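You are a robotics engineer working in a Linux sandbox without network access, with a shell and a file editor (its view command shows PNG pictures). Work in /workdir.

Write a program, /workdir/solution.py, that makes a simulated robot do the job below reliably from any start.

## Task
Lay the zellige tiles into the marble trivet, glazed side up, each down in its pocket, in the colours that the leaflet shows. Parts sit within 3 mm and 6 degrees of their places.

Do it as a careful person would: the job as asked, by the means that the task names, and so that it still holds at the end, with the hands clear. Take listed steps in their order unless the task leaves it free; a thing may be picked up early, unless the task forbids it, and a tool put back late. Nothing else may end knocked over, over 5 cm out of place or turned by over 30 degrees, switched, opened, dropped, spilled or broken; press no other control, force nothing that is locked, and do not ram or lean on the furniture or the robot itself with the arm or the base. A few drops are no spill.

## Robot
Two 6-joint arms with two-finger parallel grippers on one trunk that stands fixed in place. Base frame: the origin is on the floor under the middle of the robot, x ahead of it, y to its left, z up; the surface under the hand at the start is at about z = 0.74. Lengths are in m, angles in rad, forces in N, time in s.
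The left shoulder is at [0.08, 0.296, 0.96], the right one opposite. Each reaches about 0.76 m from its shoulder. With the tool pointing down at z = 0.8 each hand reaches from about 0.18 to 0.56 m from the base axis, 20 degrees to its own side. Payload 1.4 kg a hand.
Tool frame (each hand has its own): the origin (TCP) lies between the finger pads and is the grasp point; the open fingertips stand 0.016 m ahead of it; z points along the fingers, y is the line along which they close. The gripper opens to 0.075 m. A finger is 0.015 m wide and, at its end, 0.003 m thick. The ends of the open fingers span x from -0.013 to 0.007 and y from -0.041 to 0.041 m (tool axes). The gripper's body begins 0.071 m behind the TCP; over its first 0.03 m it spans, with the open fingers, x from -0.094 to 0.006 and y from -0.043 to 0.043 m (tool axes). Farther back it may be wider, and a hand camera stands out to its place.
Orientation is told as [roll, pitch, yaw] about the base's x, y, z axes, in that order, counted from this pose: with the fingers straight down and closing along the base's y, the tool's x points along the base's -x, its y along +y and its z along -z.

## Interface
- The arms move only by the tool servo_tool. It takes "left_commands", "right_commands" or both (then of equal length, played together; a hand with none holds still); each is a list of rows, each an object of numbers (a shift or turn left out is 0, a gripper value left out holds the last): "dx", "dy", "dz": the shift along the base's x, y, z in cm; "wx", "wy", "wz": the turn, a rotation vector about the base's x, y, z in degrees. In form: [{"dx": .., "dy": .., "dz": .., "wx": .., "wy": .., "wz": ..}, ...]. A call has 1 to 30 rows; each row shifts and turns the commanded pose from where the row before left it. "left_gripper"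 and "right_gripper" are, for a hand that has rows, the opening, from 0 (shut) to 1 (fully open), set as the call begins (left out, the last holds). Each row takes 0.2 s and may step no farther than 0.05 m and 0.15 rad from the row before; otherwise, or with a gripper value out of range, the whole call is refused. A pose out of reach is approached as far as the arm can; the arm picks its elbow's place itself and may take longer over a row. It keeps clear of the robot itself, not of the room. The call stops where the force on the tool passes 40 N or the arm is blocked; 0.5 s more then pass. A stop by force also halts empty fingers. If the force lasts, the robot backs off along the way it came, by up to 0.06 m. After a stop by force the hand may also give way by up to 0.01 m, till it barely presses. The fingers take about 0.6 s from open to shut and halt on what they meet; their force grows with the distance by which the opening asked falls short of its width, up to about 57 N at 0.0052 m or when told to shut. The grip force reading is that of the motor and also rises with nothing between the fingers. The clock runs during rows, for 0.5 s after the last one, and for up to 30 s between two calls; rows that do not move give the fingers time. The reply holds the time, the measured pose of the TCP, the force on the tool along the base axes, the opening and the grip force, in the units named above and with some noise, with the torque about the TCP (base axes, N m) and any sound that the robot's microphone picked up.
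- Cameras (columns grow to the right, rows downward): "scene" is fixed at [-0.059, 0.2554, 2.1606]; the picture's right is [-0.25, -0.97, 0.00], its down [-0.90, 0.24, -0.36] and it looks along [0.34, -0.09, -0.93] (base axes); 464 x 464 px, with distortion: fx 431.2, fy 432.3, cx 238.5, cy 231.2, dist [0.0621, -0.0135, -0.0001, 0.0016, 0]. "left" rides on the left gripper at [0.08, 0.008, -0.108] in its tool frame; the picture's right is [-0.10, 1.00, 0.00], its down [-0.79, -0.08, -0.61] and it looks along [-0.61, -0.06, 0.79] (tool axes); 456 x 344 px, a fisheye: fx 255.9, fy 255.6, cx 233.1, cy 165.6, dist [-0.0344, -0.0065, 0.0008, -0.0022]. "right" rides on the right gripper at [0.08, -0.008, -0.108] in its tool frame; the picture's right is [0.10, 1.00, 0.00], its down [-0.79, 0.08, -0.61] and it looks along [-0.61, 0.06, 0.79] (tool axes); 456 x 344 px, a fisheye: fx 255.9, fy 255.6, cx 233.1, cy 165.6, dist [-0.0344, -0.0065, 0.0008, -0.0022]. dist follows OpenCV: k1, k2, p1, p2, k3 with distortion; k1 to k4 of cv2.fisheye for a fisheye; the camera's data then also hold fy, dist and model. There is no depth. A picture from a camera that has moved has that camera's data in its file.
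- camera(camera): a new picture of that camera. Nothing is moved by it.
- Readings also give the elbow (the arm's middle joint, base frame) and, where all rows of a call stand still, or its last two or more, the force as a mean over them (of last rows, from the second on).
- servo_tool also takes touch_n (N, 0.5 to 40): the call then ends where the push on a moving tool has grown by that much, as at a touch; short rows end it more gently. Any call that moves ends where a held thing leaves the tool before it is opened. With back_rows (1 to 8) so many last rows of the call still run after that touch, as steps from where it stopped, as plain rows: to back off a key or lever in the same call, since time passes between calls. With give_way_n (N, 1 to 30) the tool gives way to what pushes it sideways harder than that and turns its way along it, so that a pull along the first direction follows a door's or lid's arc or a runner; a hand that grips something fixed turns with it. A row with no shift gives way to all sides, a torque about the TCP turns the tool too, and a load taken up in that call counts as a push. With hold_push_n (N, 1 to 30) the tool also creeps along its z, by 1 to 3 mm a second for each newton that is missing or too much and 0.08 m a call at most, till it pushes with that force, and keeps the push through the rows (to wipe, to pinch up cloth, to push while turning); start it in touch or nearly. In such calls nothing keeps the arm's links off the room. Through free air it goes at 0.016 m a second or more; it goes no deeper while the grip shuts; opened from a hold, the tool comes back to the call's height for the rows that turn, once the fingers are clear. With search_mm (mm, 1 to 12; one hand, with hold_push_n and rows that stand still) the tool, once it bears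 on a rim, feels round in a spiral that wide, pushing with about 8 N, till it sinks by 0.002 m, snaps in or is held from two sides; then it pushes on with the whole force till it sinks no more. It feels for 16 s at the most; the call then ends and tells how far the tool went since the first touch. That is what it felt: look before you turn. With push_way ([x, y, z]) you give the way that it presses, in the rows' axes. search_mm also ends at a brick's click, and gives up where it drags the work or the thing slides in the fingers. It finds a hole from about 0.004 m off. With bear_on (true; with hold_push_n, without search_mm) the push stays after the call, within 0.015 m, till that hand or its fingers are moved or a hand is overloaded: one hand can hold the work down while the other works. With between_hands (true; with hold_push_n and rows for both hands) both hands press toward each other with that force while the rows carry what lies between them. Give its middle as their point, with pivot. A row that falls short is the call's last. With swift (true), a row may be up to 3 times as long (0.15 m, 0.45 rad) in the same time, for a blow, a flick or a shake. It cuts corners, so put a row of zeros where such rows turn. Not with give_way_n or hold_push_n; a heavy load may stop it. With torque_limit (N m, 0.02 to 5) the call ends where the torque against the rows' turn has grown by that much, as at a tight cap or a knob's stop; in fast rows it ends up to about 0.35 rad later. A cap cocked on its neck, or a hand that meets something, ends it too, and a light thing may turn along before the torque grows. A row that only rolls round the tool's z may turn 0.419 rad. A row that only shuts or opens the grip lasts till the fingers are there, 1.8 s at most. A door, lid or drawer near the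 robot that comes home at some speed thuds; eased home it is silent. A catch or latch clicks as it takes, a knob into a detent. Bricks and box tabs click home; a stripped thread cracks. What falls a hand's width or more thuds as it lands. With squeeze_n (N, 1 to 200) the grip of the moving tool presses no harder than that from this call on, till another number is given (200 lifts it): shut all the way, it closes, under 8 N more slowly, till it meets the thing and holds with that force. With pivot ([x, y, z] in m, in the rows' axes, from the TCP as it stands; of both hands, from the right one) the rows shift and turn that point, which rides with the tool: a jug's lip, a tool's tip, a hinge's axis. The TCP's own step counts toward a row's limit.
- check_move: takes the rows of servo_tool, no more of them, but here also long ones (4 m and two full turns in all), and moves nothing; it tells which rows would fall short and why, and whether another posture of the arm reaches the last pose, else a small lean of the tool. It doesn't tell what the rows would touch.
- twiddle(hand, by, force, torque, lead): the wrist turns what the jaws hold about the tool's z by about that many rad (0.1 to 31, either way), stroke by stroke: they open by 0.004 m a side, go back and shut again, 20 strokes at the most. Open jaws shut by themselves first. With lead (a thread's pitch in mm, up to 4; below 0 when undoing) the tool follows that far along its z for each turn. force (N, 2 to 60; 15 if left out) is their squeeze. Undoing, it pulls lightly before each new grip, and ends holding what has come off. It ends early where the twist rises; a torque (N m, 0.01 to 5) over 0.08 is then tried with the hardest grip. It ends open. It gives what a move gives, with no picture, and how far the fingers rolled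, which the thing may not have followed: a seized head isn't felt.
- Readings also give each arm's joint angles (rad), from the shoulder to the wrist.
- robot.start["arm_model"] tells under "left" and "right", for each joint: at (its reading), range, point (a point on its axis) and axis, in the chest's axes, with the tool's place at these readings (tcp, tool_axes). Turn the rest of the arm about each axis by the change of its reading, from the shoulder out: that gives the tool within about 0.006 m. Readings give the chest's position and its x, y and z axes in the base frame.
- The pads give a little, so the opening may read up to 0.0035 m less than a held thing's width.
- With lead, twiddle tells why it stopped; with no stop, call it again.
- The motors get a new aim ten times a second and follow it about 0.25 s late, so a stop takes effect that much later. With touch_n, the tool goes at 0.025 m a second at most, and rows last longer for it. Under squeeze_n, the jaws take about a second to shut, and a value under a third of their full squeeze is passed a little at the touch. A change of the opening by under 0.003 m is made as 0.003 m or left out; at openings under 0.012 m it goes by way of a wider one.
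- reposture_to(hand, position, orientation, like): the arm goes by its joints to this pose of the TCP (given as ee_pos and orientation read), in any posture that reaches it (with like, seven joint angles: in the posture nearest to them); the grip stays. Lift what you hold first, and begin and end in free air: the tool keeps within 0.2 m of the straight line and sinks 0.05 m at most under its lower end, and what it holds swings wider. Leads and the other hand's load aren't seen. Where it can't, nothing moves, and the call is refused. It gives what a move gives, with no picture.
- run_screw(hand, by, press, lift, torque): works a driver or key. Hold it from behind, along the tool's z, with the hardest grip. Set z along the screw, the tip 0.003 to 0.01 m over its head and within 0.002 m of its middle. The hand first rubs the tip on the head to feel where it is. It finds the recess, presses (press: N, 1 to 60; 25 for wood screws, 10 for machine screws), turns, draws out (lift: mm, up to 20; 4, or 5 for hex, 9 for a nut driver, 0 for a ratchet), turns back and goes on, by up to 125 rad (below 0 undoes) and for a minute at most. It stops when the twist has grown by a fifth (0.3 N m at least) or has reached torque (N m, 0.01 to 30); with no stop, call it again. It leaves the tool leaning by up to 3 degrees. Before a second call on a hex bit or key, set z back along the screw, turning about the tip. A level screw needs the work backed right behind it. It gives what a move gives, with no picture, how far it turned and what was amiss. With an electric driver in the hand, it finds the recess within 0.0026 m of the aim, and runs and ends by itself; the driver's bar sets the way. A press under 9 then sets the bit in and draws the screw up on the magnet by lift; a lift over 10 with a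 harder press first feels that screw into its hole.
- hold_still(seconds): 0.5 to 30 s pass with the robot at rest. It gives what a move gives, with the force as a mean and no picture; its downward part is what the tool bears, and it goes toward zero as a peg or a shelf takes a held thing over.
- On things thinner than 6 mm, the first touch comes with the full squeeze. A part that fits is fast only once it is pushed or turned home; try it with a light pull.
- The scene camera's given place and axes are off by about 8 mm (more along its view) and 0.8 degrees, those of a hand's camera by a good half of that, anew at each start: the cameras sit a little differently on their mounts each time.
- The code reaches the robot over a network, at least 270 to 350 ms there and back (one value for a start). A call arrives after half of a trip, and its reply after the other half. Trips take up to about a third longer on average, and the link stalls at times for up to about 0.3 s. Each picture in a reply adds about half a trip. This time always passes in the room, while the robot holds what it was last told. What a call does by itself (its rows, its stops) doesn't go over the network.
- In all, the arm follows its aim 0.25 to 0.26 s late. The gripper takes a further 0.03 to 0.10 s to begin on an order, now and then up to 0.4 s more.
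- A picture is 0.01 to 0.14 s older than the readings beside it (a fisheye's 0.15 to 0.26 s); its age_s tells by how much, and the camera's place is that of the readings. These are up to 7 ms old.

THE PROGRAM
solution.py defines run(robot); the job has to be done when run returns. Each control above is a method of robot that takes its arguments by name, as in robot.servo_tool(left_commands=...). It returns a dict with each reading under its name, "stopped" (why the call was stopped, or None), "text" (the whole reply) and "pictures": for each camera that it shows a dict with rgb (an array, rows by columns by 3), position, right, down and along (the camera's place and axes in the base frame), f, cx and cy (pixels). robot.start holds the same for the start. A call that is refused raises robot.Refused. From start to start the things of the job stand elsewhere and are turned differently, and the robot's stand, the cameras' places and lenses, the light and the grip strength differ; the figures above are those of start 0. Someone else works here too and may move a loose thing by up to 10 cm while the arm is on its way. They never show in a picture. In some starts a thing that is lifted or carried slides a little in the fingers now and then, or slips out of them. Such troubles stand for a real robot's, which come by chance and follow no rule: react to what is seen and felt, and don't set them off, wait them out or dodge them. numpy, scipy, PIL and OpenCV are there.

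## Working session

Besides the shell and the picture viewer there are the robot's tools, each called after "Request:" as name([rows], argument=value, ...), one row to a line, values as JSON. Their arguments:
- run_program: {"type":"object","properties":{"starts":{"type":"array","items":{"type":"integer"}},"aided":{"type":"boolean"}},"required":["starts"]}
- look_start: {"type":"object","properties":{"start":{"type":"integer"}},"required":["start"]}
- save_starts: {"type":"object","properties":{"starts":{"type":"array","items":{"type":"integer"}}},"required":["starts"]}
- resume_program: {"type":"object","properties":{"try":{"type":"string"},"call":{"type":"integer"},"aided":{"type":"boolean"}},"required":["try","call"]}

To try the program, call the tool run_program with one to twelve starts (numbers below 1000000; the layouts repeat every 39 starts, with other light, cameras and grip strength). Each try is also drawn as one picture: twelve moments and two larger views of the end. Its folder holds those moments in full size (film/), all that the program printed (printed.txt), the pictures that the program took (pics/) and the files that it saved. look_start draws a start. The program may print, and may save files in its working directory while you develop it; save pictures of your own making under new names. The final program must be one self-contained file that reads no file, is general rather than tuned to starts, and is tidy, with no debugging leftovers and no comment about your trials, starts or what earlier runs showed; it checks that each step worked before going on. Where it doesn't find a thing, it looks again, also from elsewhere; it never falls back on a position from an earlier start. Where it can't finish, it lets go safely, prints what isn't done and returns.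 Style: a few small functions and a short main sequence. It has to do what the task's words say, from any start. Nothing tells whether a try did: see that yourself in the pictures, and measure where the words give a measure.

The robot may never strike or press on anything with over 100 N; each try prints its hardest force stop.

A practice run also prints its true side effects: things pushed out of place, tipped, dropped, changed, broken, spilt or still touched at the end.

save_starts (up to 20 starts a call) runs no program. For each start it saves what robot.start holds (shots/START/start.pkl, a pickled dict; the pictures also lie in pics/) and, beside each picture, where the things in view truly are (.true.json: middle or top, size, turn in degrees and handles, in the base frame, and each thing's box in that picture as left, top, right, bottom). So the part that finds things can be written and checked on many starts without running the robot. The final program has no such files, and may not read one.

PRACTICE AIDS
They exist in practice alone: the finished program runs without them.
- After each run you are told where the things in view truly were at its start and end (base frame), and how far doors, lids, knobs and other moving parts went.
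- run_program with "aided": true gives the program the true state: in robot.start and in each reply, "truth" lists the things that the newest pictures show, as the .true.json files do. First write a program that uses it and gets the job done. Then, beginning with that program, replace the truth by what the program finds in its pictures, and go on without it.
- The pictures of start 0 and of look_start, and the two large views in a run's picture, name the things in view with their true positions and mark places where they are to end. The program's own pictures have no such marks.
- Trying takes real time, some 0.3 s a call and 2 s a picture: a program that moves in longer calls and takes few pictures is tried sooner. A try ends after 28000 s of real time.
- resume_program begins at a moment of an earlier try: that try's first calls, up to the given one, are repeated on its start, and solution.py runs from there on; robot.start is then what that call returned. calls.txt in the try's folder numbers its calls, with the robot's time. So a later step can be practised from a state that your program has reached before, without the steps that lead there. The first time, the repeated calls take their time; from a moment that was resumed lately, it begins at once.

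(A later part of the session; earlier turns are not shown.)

```bash
cd /workdir && cat src/f_job.py dev.py
```

```text
# ---------------------------------------------------------------- handling one tile

HOVER = 11 * MM  # over its seat, a tile is then just clear of the marble


def line_up(arm, locate, tolerance):
    """Moves the tool to a pose in free air, which locate finds anew in each picture."""
    for attempt in range(8):
        goal = locate(arm.look())
        miss = step_to(goal, arm.tool)
        if np.hypot(*miss[:2]) + 20 * MM * abs(miss[5]) < tolerance + attempt * 0.1 * MM and abs(miss[2]) < 4 * MM:
            return
        arm.approach(goal)


def feel_top(grip, tile):
    """Touches a level tile with the shut fingers, for its height."""
    touch = tile.pose @ pose((0, 0, BITE)) @ grip.hold
    grip.arm.travel(shifted(touch, z=22 * MM), rest=2, opening=0)
    grip.arm.steer(shifted(touch, z=8 * MM))
    grip.arm.push_down()
    higher = grip.arm.tool[2, 3] - touch[2, 3]
    if abs(higher) > 9 * MM:
        raise Trouble(f"the {tile.name} is not felt where it was")
    tile.pose = shifted(tile.pose, z=higher)


def pick(grip, tile, obstacles):
    """Feels for the tile, lines the fingers up with it and shuts them on it."""
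    arm, lies_level = grip.arm, tilt_of(tile.pose) < 5 * DEG
    gap = np.clip(grip.room(tile.pose, obstacles) / 2, 3 * MM, 6 * MM)
    above = pose((0, 0, BITE + 6 * MM)) @ grip.hold
    if lies_level:
        feel_top(grip, tile)
        arm.rise(tile.pose[2, 3] + 20 * MM)
    else:
        arm.travel(shifted(tile.pose @ above, z=20 * MM))
    arm.follow([], rest=2, opening=grip.width + 2 * gap)
    arm.approach(tile.pose @ above)
    planned = tile.pose
    prior = near_to(planned, (5 * MM, 5 * MM, (0.25 if lies_level else 3) * MM), (0.2 * DEG, 0.2 * DEG, 10 * DEG))

    def locate(view):
        tile.pose, _, clear = search_tile(view, tile.shape, turned(tile.pose, 12 * DEG), 20, lambda T: prior)
        if clear < 0.45 or apart(tile.pose, planned) > 16 * MM:
            raise Trouble(f"the {tile.name} is not seen where it was")
        return tile.pose @ above

    line_up(arm, locate, min(gap / 2, 2.5 * MM))
    down = -tile.pose[:3, 2] * ((inv(tile.pose) @ arm.tool)[2, 3] - grip.hold[2, 3])
    arm.follow(arm.line(shifted(arm.aim, *down), 4 * MM), rest=1)
    if (inv(tile.pose) @ arm.tool)[2, 3] > grip.hold[2, 3] + 2 * MM:
        arm.steer(tile.pose @ grip.hold)
    if (inv(tile.pose) @ arm.tool)[2, 3] > grip.hold[2, 3] + 4 * MM:
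        raise Trouble(f"the fingers do not get down beside the {tile.name}")
    load = Load(grip, tile)
    arm.follow([], rest=6, opening=0, squeeze_n=45)
    return load


class Load:
    """A tile between the fingers; held is its pose in the tool's frame."""

    def __init__(self, grip, tile):
        self.grip, self.arm, self.tile = grip, grip.arm, tile
        x, _, z = (inv(self.arm.tool) @ tile.pose)[:3, 3]
        self.held = pose((x, 0, z), inv(grip.hold)[:3, :3])

    @property
    def pose(self):
        return self.arm.tool @ self.held

    def is_held(self):
        return -4.5 * MM < self.arm.opening - self.grip.width < 1.5 * MM

    def check(self):
        if not self.is_held():
            raise Trouble(f"the {self.arm.name} hand does not hold the {self.tile.name}")

    def see(self, view):
        """Finds how the tile sits in the fingers, at its known distance from the camera, and hides it in the view."""
        self.check()
        shape, before, to_tool = self.tile.shape, self.pose, inv(self.arm.tool)
        ray = (before - view.camera)[:3, 3]

        def prior(T):
            moved = step_to(self.held, to_tool @ T) / (4 * MM, 0.5 * MM, 4 * MM, 0.2 * DEG, DEG, 0.2 * DEG)
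            return np.r_[moved, (T - before)[:3, 3] @ ray / np.linalg.norm(ray) / (0.15 * MM)]

        T, _, clear = search_tile(view, shape, [before], 12, lambda T: prior)
        if clear > 0.4:
            self.held = to_tool @ T
        view.hide(apply(self.pose, np.concatenate([lifted(1.1 * OUTLINE[shape], z) for z in (0, -THICK)])))

    def carry_over(self, goal):
        self.arm.travel(shifted(goal, z=26 * MM) @ inv(self.held), rest=2)
        self.arm.approach(shifted(goal, z=HOVER + 2 * MM) @ inv(self.held))

    def insert(self, seat_in):
        """Lowers the tile into the seat that seat_in finds in a view. Returns whether it went in."""
        def locate(view):
            self.see(view)
            return shifted(seat_in(view), z=HOVER) @ inv(self.held)

        line_up(self.arm, locate, 0.9 * MM)
        self.arm.push_down()
        view = self.arm.look()
        seat = shifted(locate(view) @ self.held, z=-HOVER)
        miss, ray = (self.pose - seat)[:3, 3], (seat - view.camera)[:3, 3]
        if np.linalg.norm(np.cross(miss, ray)) < 2.2 * MM * np.linalg.norm(ray) and miss[2] < 4 * MM:
            return True
        if miss[2] > 4.5 * MM:  # it stands on the marble, which tells its distance from the camera
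            farther = ray / ray[2] * np.clip(THICK - PROUD - miss[2], -3 * MM, 3 * MM)
            self.held = inv(self.arm.tool) @ shifted(self.pose, *farther)
        return False


def let_go(arm):
    arm.follow([shifted(arm.aim, z=3 * MM)], rest=3, opening=arm.opening + 8 * MM)
    arm.rise(rest=3)


# ---------------------------------------------------------------- the job

SURVEY = [(0.27, 0.46, 0.94, -10), (0.42, 0.46, 0.90, 0), (0.55, 0.46, 0.89, 18),
          (0.55, 0.14, 0.89, 18), (0.42, 0.14, 0.90, 0), (0.27, 0.14, 0.94, -10)]
HANDLES = {"small star": 23 * MM, "diamond": 28 * MM}  # from a pocket's middle to that of the marble outside it
NOTHING = np.zeros((1, 3))
PATIENCE = 7  # setbacks in a row after which a kind of tile is given up


class Job:
    def __init__(self, robot):
        self.arms = [Arm(robot, "left"), Arm(robot, "right")]
        self.grips = {shape: [Grip(arm, *hold, lean) for arm in self.arms for hold in holds for lean in LEANS]
                      for shape, holds in HOLDS.items()}
        self.pockets, self.tiles, self.doubted, self.places = all_pockets(), [], [], []
        self.trivet = self.trivet_at_first = self.load = self.kind = None
        self.troubles, self.setbacks = 0, collections.Counter()

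    def use(self, arm):
        for other in self.arms:
            if other is not arm:
                other.park()
        return arm

    def empty(self, kind=None):
        return [pocket for pocket in self.pockets if not pocket.filled and kind in (None, pocket.kind)]

    def to_do(self):
        later = self.handles().values() if self.drawn_in() else ()
        return [p for p in self.empty() if p not in later and self.setbacks[p.kind] < PATIENCE and self.puts(p)]

    def laid_points(self):
        return np.concatenate([NOTHING] + [top_points(p.shape, self.trivet @ p.seat) for p in self.pockets if p.filled])

    def obstacles(self, but=None):
        rim = apply(self.trivet, polygon_edges(lifted(RIM), 4 * MM)[:, 0])
        return np.concatenate([rim, self.laid_points()] + [top_points(t.shape, t.pose) for t in self.tiles if t is not but])

    def takes(self, tile):
        return options(self.grips[tile.shape], tile.shape, tile.pose, self.obstacles(tile))

    def puts(self, pocket, trivet=None):
        seat = (self.trivet if trivet is None else trivet) @ pocket.seat
        return options([grip for grip in self.grips[pocket.shape] if grip.firm], pocket.shape, seat, self.laid_points())

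    # ------------------------------------------------------------ looking

    def get_bearings(self):
        """Finds the trivet, and on it the errors of both arms."""
        for arm in self.arms:
            arm.reset(arm.parked)
        for x, arm in itertools.product((0.38, 0.45, 0.3), self.arms):
            self.use(arm).travel(tool_pose((x, 0.1 * arm.side, 0.94), -20 * DEG * arm.side, 10 * DEG))
            trivet, share = find_trivet(arm.look(), self.pockets)
            if share > 0.75:
                self.trivet = calibrate({arm: study_trivet(self.use(arm), trivet) for arm in self.arms}, trivet)
                self.trivet_at_first = self.trivet
                return
        raise Trouble("the trivet was not found")

    def survey(self):
        """Looks over the whole worktop, after each trouble from other places, for the trivet and the tiles."""
        views, aside = [], (0, 0.035, -0.035)[self.troubles % 3]
        for arm in self.arms:
            for x, y, z, lean in SURVEY:
                self.use(arm).travel(tool_pose((x, y * arm.side + aside, z), 0, lean * DEG), rest=5, opening=14 * MM)
                views.append(arm.look())
        self.locate_trivet(best_views(views, self.trivet[:3, 3]))
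        self.check_laid(views)
        self.find_tiles(views)

    def locate_trivet(self, views):
        T, share = fit_trivet(views, self.trivet, self.pockets, (8, 5, 3, 2.5))
        if share < 0.5:
            guesses = [guess @ level((0, 0, 0), turn) for guess in trivet_guesses(views[0]) for turn in (0, np.pi)]
            T, share = best_fit(fit_trivet(views, guess, self.pockets, (8, 5, 3, 2.5)) for guess in guesses)
        if share < 0.45:
            raise Trouble("the trivet was not found again")
        self.trivet = level((*T[:2, 3], TRIVET_Z), yaw_of(T))

    def trivet_in(self, view):
        """The trivet's pose as one view shows it, which leaves out the errors of that arm."""
        T, share = search_trivet(view, self.trivet, self.pockets)
        if share < 0.4:
            raise Trouble("the trivet is not where it was")
        return T

    def check_laid(self, views):
        seen = {view: self.trivet_in(view) for view in best_views(views, self.trivet[:3, 3], 4)}
        for pocket in self.pockets:
            pocket.filled = pocket.filled and min(offset_in(view, pocket, T) for view, T in seen.items()) < 5 * MM

    def find_tiles(self, views):
        """Takes as loose tiles the likeliest finds of each kind, as many as there are empty pockets."""
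        finds = []
        for colour, spots in glaze_spots(views, self.trivet).items():
            laid = [self.trivet @ p.seat for p in self.pockets if p.filled and p.colour == colour]
            for spot in [s for s in spots if s[0] < 0.72 and all(apart(pose(s), T) > 20 * MM for T in laid)][:24]:
                tile, sure = identify(best_views(views, spot), colour, spot)
                doubts = sum(t.colour == colour and apart(t.pose, pose(spot)) < 20 * MM for t in self.doubted)
                finds.append((sure * 0.6 ** (doubts + (colour == "black" and outside(self.trivet, spot) < 0)), tile))
        self.tiles = []
        for sure, tile in sorted(finds, key=first, reverse=True):
            wanted = sure > 0.04 and len(self.empty(tile.kind)) > sum(t.kind == tile.kind for t in self.tiles)
            if wanted and all(apart(tile.pose, t.pose) > 25 * MM for t in self.tiles):
                self.tiles.append(tile)

    def study(self, tile):
        """Looks closely at a tile that seemed loose; it may turn out to be laid."""
        arm, tool = slanting_view(self.arms, tile.pose[:3, 3])
        self.use(arm).travel(tool, opening=FULL_OPENING)
        view = arm.look()
        for pocket in self.empty(tile.kind):
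            if apart(self.trivet @ pocket.seat, tile.pose) < 15 * MM and is_laid(view, pocket, self.trivet_in(view)):
                pocket.filled = True
                return self.tiles.remove(tile)
        T, clear = close_fit(view, tile)
        sunk = outside(self.trivet, T[:3, 3]) < 0 and T[2, 3] < TRIVET_Z + 5 * MM
        if clear < 0.45 or sunk or apart(T, tile.pose) > 28 * MM:
            self.doubted.append(tile)
            raise Trouble(f"the {tile.name} is not where it seemed to be")
        tile.pose, tile.studied = T, True
        if tilt_of(T) > 60 * DEG:
            self.topple(tile)
            raise Trouble(f"the {tile.name} stood on its side")

    # ------------------------------------------------------------ moving tiles

    def topple(self, tile):
        """Tips a tile that stands on its side over onto its back."""
        middle, back = apply(tile.pose, (0, 0, -THICK / 2)) + (0, 0, 2 * MM), -tile.pose[:3, 2] * (1, 1, 0)
        for arm, lean in itertools.product(sorted(self.arms, key=lambda arm: -arm.side * middle[1]), (20, 10, 34, 0)):
            start, end = (tips_at(middle + way * MM * back, arm.heading_to(middle), lean * DEG) for way in (-32, 18))
            if can_work(arm, start) and can_work(arm, end) and clears_leaflet(end):
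                self.use(arm).travel(shifted(start, z=20 * MM), opening=0)
                arm.approach(start)
                return arm.steer(end)

    def take(self, grip, tile, T):
        self.use(grip.arm)
        tile.pose = T
        self.load = pick(grip, tile, self.obstacles(tile))
        self.load.check()
        self.tiles.remove(tile)
        if tilt_of(T) < 5 * DEG and outside(self.trivet, T[:3, 3]) > 0:
            self.places.append(tile.pose[:3, 3])

    def lay(self, seat, pocket):
        """Lays the held tile into a pocket and sees that it lies in it."""
        arm, local = self.load.arm, inv(self.trivet) @ seat
        for _ in range(5):
            self.load.carry_over(seat)
            if self.load.insert(lambda view: self.trivet_in(view) @ local):
                break
        else:
            raise Trouble(f"the {pocket.name} does not go down into its pocket")
        self.load = None
        let_go(arm)
        view = arm.look()
        pocket.filled = offset_in(view, pocket, self.trivet_in(view)) < 3.5 * MM
        if not pocket.filled:
            raise Trouble(f"the {pocket.name} does not lie in its pocket")
        self.setbacks[pocket.kind] = 0

    def set_down(self, spot):
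        """Leaves the held tile level at a free spot."""
        load = self.load
        load.carry_over(spot)
        load.see(load.arm.look())
        load.arm.steer(shifted(spot, z=7 * MM) @ inv(load.held))
        load.arm.push_down()
        load.tile.pose, self.load = level(load.pose[:3, 3], yaw_of(load.pose)), None
        self.tiles.append(load.tile)
        let_go(load.arm)

    def free_spots(self, tile):
        """Poses before the trivet, or where tiles have lain, at which a tile would be well clear of everything."""
        obstacles = self.obstacles(tile)
        before = itertools.product((0.31, 0.27, 0.23), self.trivet[1, 3] + np.arange(-0.32, 0.33, 0.08), [TABLE_Z + THICK])
        for spot in [*before, *self.places]:
            if np.hypot(*(obstacles - spot)[:, :2].T).min() > 55 * MM and outside(self.trivet, spot) > 0:
                yield from (level(spot, yaw) for yaw in np.arange(0, SYMMETRY[tile.shape] - 0.01, 22.5 * DEG))

    def detour(self, tile, takes):
        """The best move of a tile to a free spot, from where it can then be laid."""
        puts = [self.puts(pocket) for pocket in self.empty(tile.kind)]
        grips, moves = set(takes).union(*puts), []
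        for spot in self.free_spots(tile):
            there = options(grips, tile.shape, spot, NOTHING)
            cost, grip, start, end = cheapest(takes, there)
            if grip:
                cost += min(cheapest(there, put)[0] for put in puts) + 12 * max(0, 0.29 - spot[0, 3])
                moves.append((cost, grip, start, end))
        if not moves:
            raise Trouble(f"the {tile.name} cannot be moved")
        return min(moves, key=first)

    def set_aside(self, tile):
        self.setbacks[self.kind] += 1
        _, grip, start, end = self.detour(tile, self.takes(tile))
        self.take(grip, tile, start)
        self.set_down(end)

    def advance(self, kind):
        """Takes one step toward filling the pockets of a kind."""
        self.kind = kind
        strays = [tile for tile in self.tiles if outside(self.trivet, tile.pose[:3, 3]) < 0]
        tiles = strays or [tile for tile in self.tiles if tile.kind == kind]
        unknown = [tile for tile in tiles if not tile.studied]
        if not tiles:
            raise Trouble(f"no loose {kind[1]} {kind[0]} was found")
        if unknown:
            return self.study(max(unknown, key=lambda tile: tile.pose[1, 3]))
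        if strays:
            return self.set_aside(strays[0])
        pockets = [pocket for pocket in self.to_do() if pocket.kind == kind]
        puts = [self.puts(pocket) for pocket in pockets]
        moves = [[cheapest(takes, put) for put in puts] for takes in map(self.takes, tiles)]
        pairs = zip(*linear_sum_assignment([[move[0] for move in row] for row in moves]))
        i, k = min(pairs, key=lambda pair: moves[pair[0]][pair[1]][0])
        _, grip, start, seat = moves[i][k]
        if not grip:
            return self.set_aside(tiles[i])
        self.take(grip, tiles[i], start)
        self.lay(seat, pockets[k])

    # ------------------------------------------------------------ bringing the trivet within reach

    def handles(self):
        """For each arm, the pocket at its side of the trivet by which it can take hold."""
        pockets = [p for p in self.pockets if p.shape == "small star" or p.colour == "yellow" and abs(p.seat[0, 3]) < MM]
        return {arm: max(pockets, key=lambda p: arm.side * np.sin(yaw_of(self.trivet @ p.seat))) for arm in self.arms}

    def drawn_in(self):
        """Whether the trivet is farther from its place than it may stay, and can still be slid back."""
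        return apart(self.trivet, self.trivet_at_first) > 45 * MM and not any(p.filled for p in self.handles().values())

    def pinch(self, arm, pocket, motion):
        """A pose in which the arm holds the marble between an empty pocket and the rim."""
        spot = self.trivet @ pocket.seat @ pose((HANDLES[pocket.shape], 0, -PROUD - 6 * MM))
        for lean in LEANS:
            tool = tips_at(spot[:3, 3], yaw_of(spot) - arm.side * np.pi / 2, lean)
            if can_work(arm, tool) and can_work(arm, motion @ tool) and arm.shyness(tool) < 1.5:
                return tool
        raise Trouble("the trivet cannot be taken hold of")

    def slide_trivet(self, goal):
        """Both hands take some of the trivet's weight and slide it."""
        start, step = self.trivet, step_to(self.trivet, goal)
        holds = {arm: self.pinch(arm, pocket, goal @ inv(start)) for arm, pocket in self.handles().items()}
        self.use(None)
        for arm, tool in holds.items():
            arm.travel(shifted(tool, z=20 * MM), opening=40 * MM)
            for height in (12 * MM, 12 * MM):
                arm.approach(shifted(tool, z=height))
            arm.steer(tool)
            arm.follow([], rest=5, opening=0, squeeze_n=200)
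        shares = np.linspace(0, 1, np.clip(int(apart(start, goal) / (6 * MM)), 8, 24))
        way = [pose((0, 0, 7 * MM))] + [shifted(stepped(start, s * step), z=14 * MM) @ inv(start) for s in shares]
        play({arm: [motion @ arm.aim for motion in way] for arm in self.arms}, rest=3)
        play({arm: arm.line(arm.tool, 1)[-1:] for arm in self.arms}, rest=2)
        play({arm: [] for arm in self.arms}, rest=3, opening=32 * MM)
        left, right = (arm.tool @ inv(holds[arm]) @ start for arm in self.arms)
        self.trivet = stepped(left, step_to(left, right) / 2)
        for arm in self.arms:
            arm.rise(0.85, rest=4)
        self.locate_trivet([arm.look() for arm in self.arms])

    def slide_to(self, goal):
        for _ in range(3):
            if apart(self.trivet, goal) < 8 * MM and abs(step_to(self.trivet, goal)[5]) < 6 * DEG:
                break
            self.slide_trivet(goal)

    def handy_place(self):
        """The nearest place to the trivet's own at which no hand has to lean far for the farthest pockets."""
        far = sorted(self.pockets, key=lambda pocket: -(self.trivet @ pocket.seat)[0, 3])[:4]
        for nearer in (0, 42, 80, 110, 140):
            goal = shifted(self.trivet_at_first, x=-nearer * MM)
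            if all(any(grip.lean < 35 * DEG for grip in self.puts(pocket, goal)) for pocket in far):
                break
        return goal

    # ------------------------------------------------------------ the whole

    def note_trouble(self):
        self.troubles += 1
        self.setbacks[self.kind] += 1
        for arm in self.arms:
            arm.mishaps.append(arm.tool)

    def free_hands(self):
        """Puts down what is still held, at a free spot if it can, and brings both hands up and clear."""
        if self.load and self.load.is_held():
            with contextlib.suppress(Trouble):
                self.set_down(self.detour(self.load.tile, {self.load.grip: (0, None)})[3])
        load, self.load = self.load, None
        if load and load.arm.opening > 10 * MM:
            with contextlib.suppress(Trouble):
                load.arm.push_down(rows=24)
            let_go(load.arm)
        for arm in self.arms:
            if apply(arm.tool, TIP)[2] < TRAVEL_Z - 15 * MM:
                let_go(arm)
        for arm in self.arms:
            arm.rise(0.85, rest=2)
            arm.reset(arm.tool)

    def lay_all(self):
        """Lays what can be laid, and sees afterwards that it all lies in place."""
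        for _ in range(3):
            while pockets := self.to_do():
                self.advance(pockets[0].kind)
            self.survey()
            if not self.to_do():
                break

    def work(self):
        """Does what is still to be done, from whatever state things are in."""
        if self.troubles:
            self.free_hands()
        if self.trivet is None:
            self.get_bearings()
        self.survey()
        if len(self.empty()) == len(self.pockets) and self.setbacks[None] < PATIENCE:
            self.slide_to(self.handy_place())
        self.lay_all()
        if self.drawn_in():
            self.slide_to(shifted(self.trivet_at_first, x=-30 * MM))
            self.lay_all()


def run(robot):
    job = Job(robot)
    while job.troubles < 30:
        try:
            job.work()
            break
        except (Trouble, ValueError) as trouble:
            print("Looking again:", trouble)
            job.note_trouble()
    with contextlib.suppress(Trouble):
        job.free_hands()
        job.use(None)
    print("Not laid:", ", ".join(pocket.name for pocket in job.empty()) or "nothing")


# ================= development hooks
import pickle, time, traceback, sys
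np.set_printoptions(precision=1, suppress=True, linewidth=200)
U = np.array([1e3] * 3 + [1 / DEG] * 3)
LOG, VIEWS, STATE = [], [], {'calls': 0, 'troubles': 0, 'truth': None, 't': 0}
MAX_TROUBLES = 9
_out = open('trace.txt', 'w')
def say(*a): print(*a, file=_out, flush=True)
def wrapfn(owner, name, after=None, before=None):
    f = owner[name] if isinstance(owner, dict) else getattr(owner, name)
    def g(*a, **k):
        c = before(*a, **k) if before else None
        r = f(*a, **k)
        if after: after(r, c, *a, **k)
        return r
    owner.__setitem__(name, g) if isinstance(owner, dict) else setattr(owner, name, g)
def _look(v, c, arm):
    v.index = len(VIEWS); v.truth = STATE['truth']
    lens = dict(v.lens); lens['rgb'] = cv2.imencode('.png', np.asarray(v.lens['rgb']))[1]
    VIEWS.append(dict(lens=lens, camera=v.camera, tool=arm.tool, opening=arm.opening, white=arm.white, side=arm.side, reading=arm.reading,
                      truth=STATE['truth'], t=STATE['t'], call=STATE['calls'], who=sys._getframe(2).f_code.co_name))
wrapfn(Arm, 'look', _look)
def P(T): return f"{T[:3,3]*1e3} y{yaw_of(T)/DEG:.0f} t{tilt_of(T)/DEG:.0f}"
def vs_truth(view, shape, T):
    c = apply(T, (0, 0, -.0085)); ts = [t for t in view.truth or [] if shape in t['name'] and np.linalg.norm(c - t['centre']) < .03]
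    return f" err{(c - ts[0]['centre'])*1e3} tilt {tilt_of(T)/DEG:.0f}/{ts[0]['tilt']}" if ts else ''
def _fit(r, c, view, shape, guesses, *a, **k):
    who = sys._getframe(2).f_code.co_name; T = guesses[0]
    if who in ('locate', 'see') or who == 'offset_in' and sys._getframe(3).f_code.co_name == 'lay':
        LOG.append(dict(kind=who, view=view.index, shape=shape, guess=T, T=r[0], share=r[2]))
        say(f'    {who} v{view.index} {r[2]:.2f}', step_to(T, r[0]) * U, vs_truth(view, shape, r[0]))
wrapfn(globals(), 'search_tile', _fit)
def _tf(r, c, view, tile):
    LOG.append(dict(kind='study', view=view.index, shape=tile.shape, colour=tile.colour, guess=tile.pose, T=r[0], share=r[1]))
    say(f'  study v{view.index} {tile.colour} {tile.shape} {r[1]:.2f} {P(r[0])}', vs_truth(view, tile.shape, r[0]))
wrapfn(globals(), 'close_fit', _tf)
def _ft(r, c, views, T, pockets, *a, **k):
    if sys._getframe(2).f_code.co_name in ('search_trivet', 'locate_trivet'):
        LOG.append(dict(kind='trivet', views=[v.index for v in views], guess=T, T=r[0], share=r[1], filled=[p.filled for p in pockets]))
        say(f'    trivet {r[1]:.2f}', step_to(T, r[0]) * U)
wrapfn(globals(), 'fit_trivet', _ft)
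def _lu(arm, locate, tol):
    misses = []
    def loc(view):
        g = locate(view); misses.append(step_to(g, arm.tool)[[0, 1, 2, 5]] * U[[0, 1, 2, 5]]); return g
    _line_up(arm, loc, tol); say('   lined', len(misses), f'el{arm.joints(arm.tool)[0][2]:.2f}', *misses)
_line_up, line_up = line_up, _lu
def _ins(load, seat_in):
    seats = []
    def f(view): seats.append(seat_in(view)); return seats[-1]
    r = _insert(load, f); say('   insert', r, step_to(seats[-1], load.pose) * U, 'F', np.array(load.arm.reply[load.arm.name + '_contact_force']), f'w{load.arm.opening*1e3:.1f}')
    return r
_insert, Load.insert = Load.insert, _ins
wrapfn(globals(), 'feel_top', lambda r, c, grip, tile: say('   felt', f'{(tile.pose[2, 3] - c) * 1e3:.1f}', 'F', grip.arm.reply[grip.arm.name + '_contact_force'][2]), lambda grip, tile: tile.pose[2, 3])
wrapfn(Job, 'take', lambda r, c, job, grip, tile, T: say(f'   width {grip.arm.opening*1e3:.1f} held', step_to(inv(grip.hold), job.load.held)[:3] * 1e3),
       lambda job, grip, tile, T: say(f"t={STATE['t']:.0f} call {STATE['calls']} {grip.arm.name} lean {grip.lean/DEG:.0f} w{grip.width*1e3:.0f} {tile.colour} {tile.shape} {P(T)}"))
wrapfn(Job, 'lay', None, lambda job, seat, pocket: say('    ->', pocket.name, P(seat)))
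wrapfn(Job, 'set_down', None, lambda job, spot: say('    -> table', P(spot)))
def _sv(r, c, job):
    LOG.append(dict(kind='survey', views=list(range(c, len(VIEWS))), trivet=job.trivet, filled=[p.filled for p in job.pockets], tiles=[vars(t).copy() for t in job.tiles]))
    say('survey: loose', len(job.tiles), 'laid', 19 - len(job.empty()), 'trivet', P(job.trivet), 'call', STATE['calls'], f'v{c}')
    for t in job.tiles: say('      ', *t.kind[::-1], P(t.pose))
wrapfn(Job, 'survey', _sv, lambda job, *a, **k: len(VIEWS))
wrapfn(Job, 'slide_trivet', lambda r, c, job, goal: say('slid', P(c), '->', P(job.trivet), 'goal', P(goal)), lambda job, goal: job.trivet)
wrapfn(Job, 'get_bearings', lambda r, c, job: say('bearings', P(job.trivet), [np.r_[a.errors[:6] / DEG, a.errors[6:9] * 1e3, a.errors[9:] / DEG] for a in job.arms]))
_T = Trouble.__init__
def _ti(self, *a):
    _T(self, *a); say('!! TROUBLE', *a, 'call', STATE['calls']); STATE['troubles'] += 1
    if STATE['troubles'] > MAX_TROUBLES: raise RuntimeError('too many troubles')
Trouble.__init__ = _ti
MOVES = []
_play = play
def play(paths, rest=0, opening=None, **options):
    try: _play(paths, rest, opening, **options)
    finally:
        f = sys._getframe(1); who = []
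        while f and len(who) < 5: who.append(f.f_code.co_name); f = f.f_back
        for arm, path in paths.items():
            r = arm.reply
            MOVES.append(dict(call=STATE['calls'], side=arm.side, n=len(path), rest=rest, aim=arm.aim, tool=arm.tool, told=arm.told, reading=arm.reading, who=who, t=r['time'], goal=STATE.get('goal'),
                              force=r[arm.name + '_contact_force'], w=arm.opening, q=r[arm.name + '_joint angles'], text=r['text'], options=options))
wrapfn(Arm, 'steer', None, lambda arm, T, *a, **k: STATE.__setitem__('goal', T))
class Counted:
    def __init__(s, r): s._r = r; s.start = r.start; s.Refused = r.Refused
    def __getattr__(s, n):
        f = getattr(s._r, n)
        def g(**k):
            STATE['calls'] += 1; r = f(**k)
            STATE['rows'] = len(k.get('left_commands', k.get('right_commands', [])))
            if n == 'camera': STATE['truth'] = r.get('truth')
            STATE['t'] = r.get('time', STATE['t'])
            return r
        return g
_run = run
def run(robot):
    try: _run(Counted(robot))
    except Exception: say(traceback.format_exc()); print(traceback.format_exc()[-200:])
    finally: pickle.dump((LOG, VIEWS), open('log.pkl', 'wb')); pickle.dump(MOVES, open('moves.pkl', 'wb'))
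DROPS = {}
_carry = Load.carry_over
def _co(load, goal):
    STATE['carries'] = STATE.get('carries', 0) + 1
    if STATE['carries'] in STATE.get('drops', ()):
        arm = load.arm; arm.rise(); T = shifted(goal, z=45 * MM) @ inv(load.held); path = arm.arc(T)
        k = max(1, len(path) - 2 - STATE['carries'] % 4)
        arm.follow(path[:k]); say('   DROP at', P(load.pose)); arm.follow(path[k:] + path[-1:] * 2, opening=arm.opening + 12 * MM); arm.follow([], rest=4, opening=0)
        STATE['troubles'] -= 1
        raise Trouble('dropped on purpose')
    _carry(load, goal)
Load.carry_over = _co
_run2 = run
def run(robot):
    STATE['drops'] = DROPS.get(round(robot.start['left_ee_pos'][0], 3), ())
    _run2(robot)
```

View /workdir/start0/pics/000_scene.png

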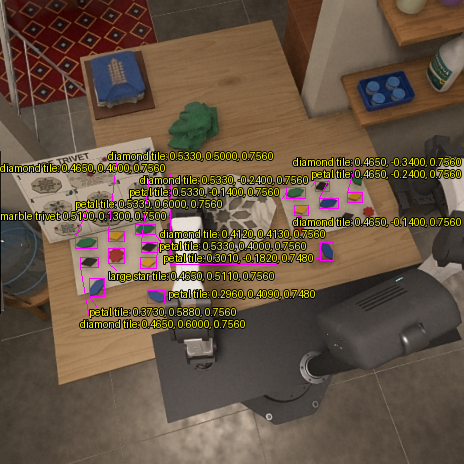

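```bash
cd /workdir && ls runs | tail -20; cat ed.py tr.sh mk.sh stat.py off.py; cat s1.py s2.py s3.py; cat plan3.py; cat exp3.py | head -80
```

```text
019_start25
019_start28
019_start31
019_start37
020_start3
021_start3
022_start3
023_start0
023_start10
023_start11
023_start28
023_start3
023_start30
024_start3
025_start33
026_start3
027_start10
027_start21
027_start33
027_start37
def sub(f,a,b,n=1):
    s=open(f).read(); assert s.count(a)==n,(f,a,s.count(a)); open(f,'w').write(s.replace(a,b))
def between(f,a,b,new):
    s=open(f).read(); i=s.index(a); k=s.index(b,i) if b else len(s); open(f,'w').write(s[:i]+new+s[k:])
A,B,C,D,E,F=[f'src/{x}.py' for x in 'a_geometry b_vision c_find d_arm e_plan f_job'.split()]
# usage: tr.sh run [context lines]
grep -v '^       \|^    trivet' runs/$1/trace.txt | grep -B${2:-4} TROUBLE | cut -c1-${3:-200}
cd /workdir; cat src/*.py dev.py > solution.py; python3 -c "import ast;ast.parse(open('solution.py').read())"; python3 -m pyflakes solution.py 2>/dev/null; true
import re,sys,glob,collections,numpy as np
pre=sys.argv[1]
for f in sorted(glob.glob(f'runs/{pre}*/trace.txt')):
    felt=collections.defaultdict(list); ins=[]; lined=[]; offs=[]; cur=None; tv=[]
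    for l in open(f):
        m=re.match(r't=\d+ call \d+ (\w)\w+ lean (\d+) w\d+ (\w+) (\w+)',l)
        if m: cur=m.groups()
        m=re.match(r'   felt (\S+) F (\S+)',l)
        if m: felt[cur[2][:3]+cur[3][0]].append(m[1]+('' if float(m[2])>4 else '?'))
        m=re.match(r'   insert (\w+) \[(.*?)\]',l)
        if m: ins.append(('' if m[1]=='True' else 'X')+m[2].split()[2])
        m=re.match(r'   lined (\d)',l)
        if m: lined.append(m[1])
        m=re.match(r'    offset_in v\d+ (\S+) \[(.*?)\]',l)
        if m: v=[float(x) for x in m[2].split()]; offs.append(f'{m[1][1:]}/{np.hypot(v[0],v[1]):.1f}')
        m=re.match(r'    trivet (\S+)',l)
        if m: tv.append(float(m[1]))
    print(f.split('/')[1]); 
    if felt: print('  felt',' | '.join(k+' '+' '.join(v) for k,v in felt.items()))
    print('  ins',*ins); print('  lined',''.join(lined),' trivet share min',np.sort(tv)[:4]); print('  off',*offs)
from lib import *
import pickle
U=np.array([1e3]*3+[1/DEG]*3)
np.set_printoptions(precision=1,suppress=True,linewidth=200)
def load(run):
    return pickle.load(open(f'runs/{run}/log.pkl','rb'))
def mkview(d):
    v=View(d['lens'],d['white']); v.camera=d['camera']; v.reading=d['reading']; v.opening=d['opening']; hide_hand(v,d['tool'],d['opening']); v.d=d; return v
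def P(T): return f"{T[:3,3]*1e3} y{yaw_of(T)/DEG:.0f} t{tilt_of(T)/DEG:.0f}"
def crop(v,shape,Ts,size=70,k=4,img=None,gain=1):
    c=v.pixels(Ts[0][:3,3]); img=v.lens['rgb'] if img is None else img
    M=np.array([[k,0,k*(size/2-c[0])],[0,k,k*(size/2-c[1])]]); im=cv2.warpAffine(np.clip(np.float32(img)*gain,0,255).astype(np.uint8),M,(size*k,size*k),flags=cv2.INTER_CUBIC)
    if im.ndim==2: im=np.dstack([im]*3)
    for T,col in zip(Ts,[(255,255,255),(255,0,255),(0,255,255)]):
        for p in (v.pixels(apply(T,silhouette(shape,T,v)[:,0]))-c+size/2)*k: cv2.circle(im,(int(round(p[0])),int(round(p[1]))),1,col,-1)
    return im
def sheet(ims,n,f='v/a.png'):
    ims=list(ims); ims+=[ims[0]*0]*(-len(ims)%n); cv2.imwrite(f,np.vstack([np.hstack(ims[i:i+n]) for i in range(0,len(ims),n)])[...,::-1])
_load=load
def load(run):
    L,V=_load(run)
    for d in V:
        if d['lens']['rgb'].ndim!=3: d['lens']['rgb']=cv2.imdecode(d['lens']['rgb'],1)
    return L,V
DATA=['016_start28']+[f'017_start{s}' for s in (0,11,14,21,30,31,37,38)]
def true_trivet(d):
    t=[t for t in d['truth'] if 'trivet' in t['name']][0]; return level(np.array(t['centre'])+(0,0,.01),t['yaw']*DEG)
def crop(v,shape,Ts,size=130,k=2,gain=1,foot=True):
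    c=v.pixels(apply(Ts[0],(0,0,-.006))); img=np.float32(v.lens['rgb'])*gain
    M=np.array([[k,0,k*(size/2-c[0])],[0,k,k*(size/2-c[1])]]); im=cv2.warpAffine(np.clip(img,0,255).astype(np.uint8),M,(size*k,size*k),flags=cv2.INTER_CUBIC)
    for T,col in zip(Ts,[(0,255,255),(255,0,255),(255,255,255)]):
        for p in (v.pixels(apply(T,lines_in_sight(v,shape,T,foot)[:,0]))-c+size/2)*k: cv2.circle(im,(int(round(p[0])),int(round(p[1]))),k//3,col,-1)
    return im
from off import *
import glob
rows=[]
for run in sorted(r.split('/')[1] for r in glob.glob('runs/02[37]*/log.pkl')):
    L,V=load(run)
    for k,l in enumerate(L):
        if l['kind']!='offset_in': continue
        d=V[l['view']]; tr=[x for x in L[:k] if x['kind']=='trivet' and x['views']==[l['view']]][-1]
        seat=l['guess']; local=inv(tr['T'])@seat
        # truth of this tile: via true trivet
        W=[true_trivet(x) for x in V[l['view']::-1] if any('trivet' in t['name'] for t in x['truth'] or [])][0]
        W=W@level((0,0,0),np.pi*round(wrap(yaw_of(tr['T'])-yaw_of(W))/np.pi)); ts=W@local
        c=apply(ts,(0,0,-.0085)); t=[t for x in V[l['view']:l['view']+3] for t in x['truth'] or [] if l['shape'] in t['name'] and np.linalg.norm(c-t['centre'])<.012]
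        see=[x for x in L[:k] if x['kind']=='see'][-1]; trs=[x for x in L[:k] if x['kind']=='trivet' and x['views']==[see['view']]]
        rows.append(dict(run=run,d=d,view=l['view'],shape=l['shape'],seat=seat,local=local,trivet=tr['T'],filled=tr['filled'],fit=l['T'],truth=t[0] if t else None,c=c,
            dsee=V[see['view']],see=see['T'],seetrivet=trs[-1]['T'] if trs else None))
for r in rows:
    for k in ('d','dsee'):
        r[k]=dict(r[k]); r[k]['lens']=dict(r[k]['lens'])
pickle.dump(rows,open('laid.pkl','wb')); print(len(rows))
from off import *
rows=pickle.load(open('laid.pkl','rb'))
def perp(v,T,S):
    m=(T-S)[:3,3]; ray=(S-v['camera'])[:3,3]; ray/=np.linalg.norm(ray); side=np.cross(ray,(0,0,1)); side/=np.linalg.norm(side); up=np.cross(side,ray)
    return np.array([m@up,m@side])*1e3, np.degrees(np.arccos(-ray[2]))
for r in rows:
    t=r['truth']; r['bad']=bool(t and (t['centre'][2]>.7625 or t['tilt']>3))
    r['p'],r['th']=perp(r['d'],r['fit'],r['seat'])
    r['q']=perp(r['dsee'],r['see'],r['seetrivet']@r['local'])[0] if r['seetrivet'] is not None else np.zeros(2)
if __name__=='__main__':
    for r in rows:
        if r['bad']: print(r['run'],r['view'],r['shape'],(r['truth']['centre']-r['c'])*1e3,r['truth']['tilt'],'after',r['p'],round(r['th']),'held',r['q'])
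    for sh in OUTLINE:
        g=[r for r in rows if not r['bad'] and r['shape']==sh]; p=np.array([r['p'] for r in g]); q=np.array([r['q'] for r in g])
        print(sh,len(g),'after mean',p.mean(0),'sd',p.std(0),'range',p[:,0].min().round(1),p[:,0].max().round(1),'| held',q.mean(0),q.std(0),np.sort(q[:,0])[[0,-4,-3,-2,-1]])
    show=[r for r in rows if r['bad']]+sorted([r for r in rows if not r['bad']],key=lambda r:-abs(r['p'][0]))[:4]
    sheet([crop(mkview(r['d']),r['shape'],[r['seat']],size=100,k=3,foot=False) for r in show],4)
from s2 import *
from multiprocessing import Pool
def f(r):
    v=mkview(r['d']); seat=r['seat']; sh=r['shape']
    flat=search_tile(v,sh,[seat],8,lambda T:upright(T,.05*MM),foot=False)
    til=search_tile(v,sh,[shifted(stepped(seat,t),z=3*MM) for t in TILTS[:18]],8,lambda T:near_to(T,1*MM,10*DEG),foot=False,tries=4)
    return r['bad'],sh,til[1]/flat[1],tilt_of(inv(seat)@til[0])/DEG,flat[2],til[2],r['th'],r['run'],r['view']
R=Pool(2).map(f,rows)
for r in sorted(R,key=lambda r:-r[2]*(r[3]>5))[:14]: print(*[round(x,2) if isinstance(x,float) else x for x in r])
print(np.percentile([r[3] for r in R],[50,90,97]))
from off import *
import glob,json
from multiprocessing import Pool
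class R: 
    start=pickle.load(open('shots/0/start.pkl','rb')); Refused=Exception
def f(s):
    job=Job(R); things={}
    for f in glob.glob(f'shots/{s}/**/*.true.json',recursive=True):
        tr=json.load(open(f)); tr=tr if isinstance(tr,list) else tr.get('things',tr)
        for t in tr: things[tuple(t['centre'])]=t
    t=[t for t in things.values() if 'trivet' in t['name']][0]
    job.trivet=job.trivet_at_first=level(np.array(t['centre'])+(0,0,.01),t['yaw']*DEG)
    job.tiles=[Tile(t['name'][:-5],'red',level(np.array(t['centre'])+(0,0,.0085),t['yaw']*DEG)) for t in things.values() if 'tile' in t['name']]
    out=[]
    for t in job.tiles:
        try:
            a,T=slanting_view(job.arms,t.pose[:3,3]); r=(T@a.mount-t.pose)[:3,3]; sl=np.arctan2(np.hypot(*r[:2]),r[2])/DEG
            if sl<50: out.append(f'slant{sl:.0f}{np.round(t.pose[:2,3],2)}')
        except Trouble: out.append(f'noview{np.round(t.pose[:2,3],2)}')
        k=job.takes(t)
        if not k: out.append(f'notake {t.shape}{np.round(t.pose[:2,3],2)}')
        elif min(g.lean for g in k)>35*DEG or max(g.lean for g in k)<0: out.append(f'lean{min(g.lean for g in k)/DEG:.0f}{np.round(t.pose[:2,3],2)}')
    goal=job.handy_place(); d=apart(goal,job.trivet)*1e3
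    if d:
        try: out.append(str([round(tilt_of(job.pinch(a,p,goal@inv(job.trivet))@DOWN)/DEG) for a,p in job.handles().items()]))
        except Trouble: out.append('NOPINCH')
    job.trivet=goal; out.append('max %d'%max(min((g.lean/DEG for g in job.puts(p)),default=180) for p in job.pockets))
    return f'{s} n{len(job.tiles)} slide{d:.0f} '+' '.join(out)
np.set_printoptions(precision=2)
print('\n'.join(Pool(2).map(f,range(39))))

def _exp(robot):
    arm = Arm(robot, 'left'); arm.reset(arm.parked); other = Arm(robot, 'right'); other.reset(other.parked); out = []
    def okj(T):
        a, s = arm.joints(T); return s > 0 and (a > LOWEST - OVERRUN).all() and (a < HIGHEST + OVERRUN).all()
    for opening, leans, ys, zs in ((45, (-20, -10, 0, 10, 20, 34), (0.0, 0.15, 0.25, 0.3, 0.35, 0.45, 0.55), (0.749, 0.81)), (0, (0, -10), (0.1, 0.3), (0.749,)), (75, (0, -10), (0.1, 0.3), (0.749,))):
      arm.follow([], rest=5, opening=opening * MM)
      for lean in leans:
        for head in (0, -30, 30, -60, 60, -90, 90):
            for y in ys:
                for z in zs:
                    way = [arm.told] + [tips_at((x, y, z), head * DEG, lean * DEG) for x in 0.334 - 0.006 * np.arange(30)]
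                    ok = [okj(T) for T in way[1:]]
                    if not any(ok): continue
                    k0 = ok.index(True); way = way[:1] + way[1 + k0:]
                    r = robot.check_move(left_commands=[as_row(step_to(a, b)) for a, b in zip(way, way[1:])])
                    out.append((opening, lean, head, y, z, way[1:], ok[k0:], r['text']))
    pickle.dump(out, open('probe.pkl', 'wb'))
_run = _exp
```

```bash
cd /workdir && cat lib.py; python3 s2.py; python3 stat.py 027; grep -n -B8 -A3 'insert True' runs/027_start33/trace.txt | grep -v '^[0-9]*-    trivet' | cut -c1-190 | sed -n 1,5p
```

```text
import glob as _g, os as _o
exec(''.join(open(f).read() for f in sorted(_g.glob(_o.path.dirname(_o.path.abspath(__file__))+'/src/*.py'))))
np.set_printoptions(precision=3,suppress=True,linewidth=170)
027_start33 100 petal [-1.4 -1.3  3. ] 12 after [-1.1 -0.6] 44 held [2.2 0.2]
027_start33 129 diamond [-0.2 -2.1  3. ] 20 after [-1.6  1.3] 36 held [1.9 0.4]
large star 9 after mean [-0.7 -0.1] sd [0.4 0.3] range -1.7 -0.3 | held [-0.3 -0.1] [0.6 0.3] [-0.7 -0.3 -0.3 -0.3  1.4]
small star 9 after mean [-0.7  0.1] sd [0.6 0.5] range -1.6 0.1 | held [-0.1  0. ] [0.5 0.4] [-1.  -0.1  0.   0.6  0.7]
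petal 59 after mean [-0.9 -0. ] sd [0.4 0.4] range -1.8 -0.3 | held [-0.5  0. ] [0.7 0.3] [-1.8  0.5  1.1  1.3  1.8]
diamond 53 after mean [-0.4 -0.1] sd [0.5 0.4] range -1.7 0.5 | held [0.3 0.1] [0.6 0.5] [-1.2  1.5  1.6  1.7  1.8]
027_start10
  felt redl 0.2 -0.0 | blup 1.0 1.1? -1.1 -1.6 | grep -1.6 1.0 -0.7 -0.8 -0.4 0.3 | yeld -0.6 1.2 0.3 | blad -0.2 -1.0 0.1 -1.1
  ins 0.7 -0.3 -0.5 0. -0.9 0.9 -0.9 -0.7 -0.2 -0.4 -0.1 -1.4 -0.2 0.4 -0.4 -0.1 -0.3
  lined 2512122227322342222211324232222212221  trivet share min [0.63 0.65 0.65 0.66]
  off .83/0.9 .91/2.1 .93/1.1 .95/1.1 .94/0.7 .97/1.7 .91/0.8 .89/0.8 .94/1.2 .91/0.7 .91/0.5 .85/0.4 .81/0.8 .79/0.9 .88/0.4 .89/1.0 .94/0.2
027_start21
  felt redl -0.3 | blup -1.5 -1.0 -0.3 -0.3 | grep -1.6 -1.2 -2.6 | yeld 0.4 -0.9 -0.1 | blad -1.1 -2.6 0.8
  ins -1. 1. -0.8 0.5 1.4 -1. -2.5 -0.6 0.1 -0.2 X2.2 X1.3 X2.1 0.3 X7.5 X11.7 X7.5 X7.5 X7.5 -2. X7.5 2.4 X1.9 X1.8 X1.8 X1.9 X1.9
  lined 2414232323512222125222344214428224247221511  trivet share min [0.2 0.2 0.2 0.6]
  off .74/0.7 .91/1.0 .88/1.0 .90/1.1 .86/2.6 .90/0.6 .89/1.9 .77/0.7 .87/1.2 .82/0.6 .80/1.7 .85/1.2 .96/0.3
027_start33
  felt redl -2.9? | blup 0.5 -3.8 -3.2 -2.0? | grep -2.9 -0.5 -2.8 | yeld -0.9 -1.6 -2.6 1.9 | blad 1.5 -2.9 | reds -1.9 -0.5?
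  ins -1.6 -1.6 -3.3 -3. -2.3 -0.5 -2.8 -1.6 X2.7 X3. 3.1 -1.3 X7.5 -0.2 X4.2 X3.8 3.4 -2. -1. -2.3 X3.7 -2.5 1. X7.5 0.6 -2.8
  lined 222223131223212524422222111413232222322215322  trivet share min [0.59 0.65 0.67 0.67]
  off .87/2.2 .90/1.7 .86/1.7 .91/1.9 .87/1.1 .92/0.5 .88/1.0 .89/1.0 .76/1.6 .87/0.6 .88/1.8 .83/2.5 .78/2.4 .76/0.4 .73/0.9 .90/1.9 .92/0.3 .86/0.3 .90/0.6
027_start37
  felt redl 1.0 | blup -0.9 -1.2? 0.6 -0.6 | grep 0.6 0.2 -0.2 -0.5 | yeld 1.5 1.3 -1.1 | blad -0.1 0.3 0.0 -0.2 | reds 3.0 0.6 -0.8
  ins -0.2 -0.2 0.5 -1.3 -0.4 -2.2 -0.2 -1.3 0.1 -0.2 -1.6 -0.6 -0.3 0.4 0.9 0.4 0.4 -0.1 0.6
  lined 222212222222222223333213231222221622223  trivet share min [0.58 0.6  0.61 0.61]
  off .80/1.1 .92/0.8 .93/0.6 .94/1.5 .93/0.7 .86/2.0 .84/0.9 .94/0.4 .76/2.2 .92/0.6 .85/1.4 .84/0.5 .88/1.3 .65/0.3 .86/0.4 .90/0.5 .87/0.6 .75/0.2 .86/1.6
34-    -> red large star at 0 degrees [427.6   9.4 769.5] y-43 t0
35-    see v28 0.80 [ 0.   0.1 -0.  -0.2 -0.6 -0. ]  err[-1.2 -8.8 -1.2] tilt 1/0
37-    see v29 0.82 [ 0.   0.2 -0.  -0.1 -0.2 -0. ]  err[-1.3 -7.6 -1.8] tilt 0/1
39-   lined 2 el1.18 [-0.7  1.6  1.3  0.2] [0.5 0.2 1.1 0.1]
40-    see v30 0.71 [ 0.3 -0.2  0.4  0.3  0.9 -0. ]  err[-1.  -7.5 -2.4] tilt 1/1
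```

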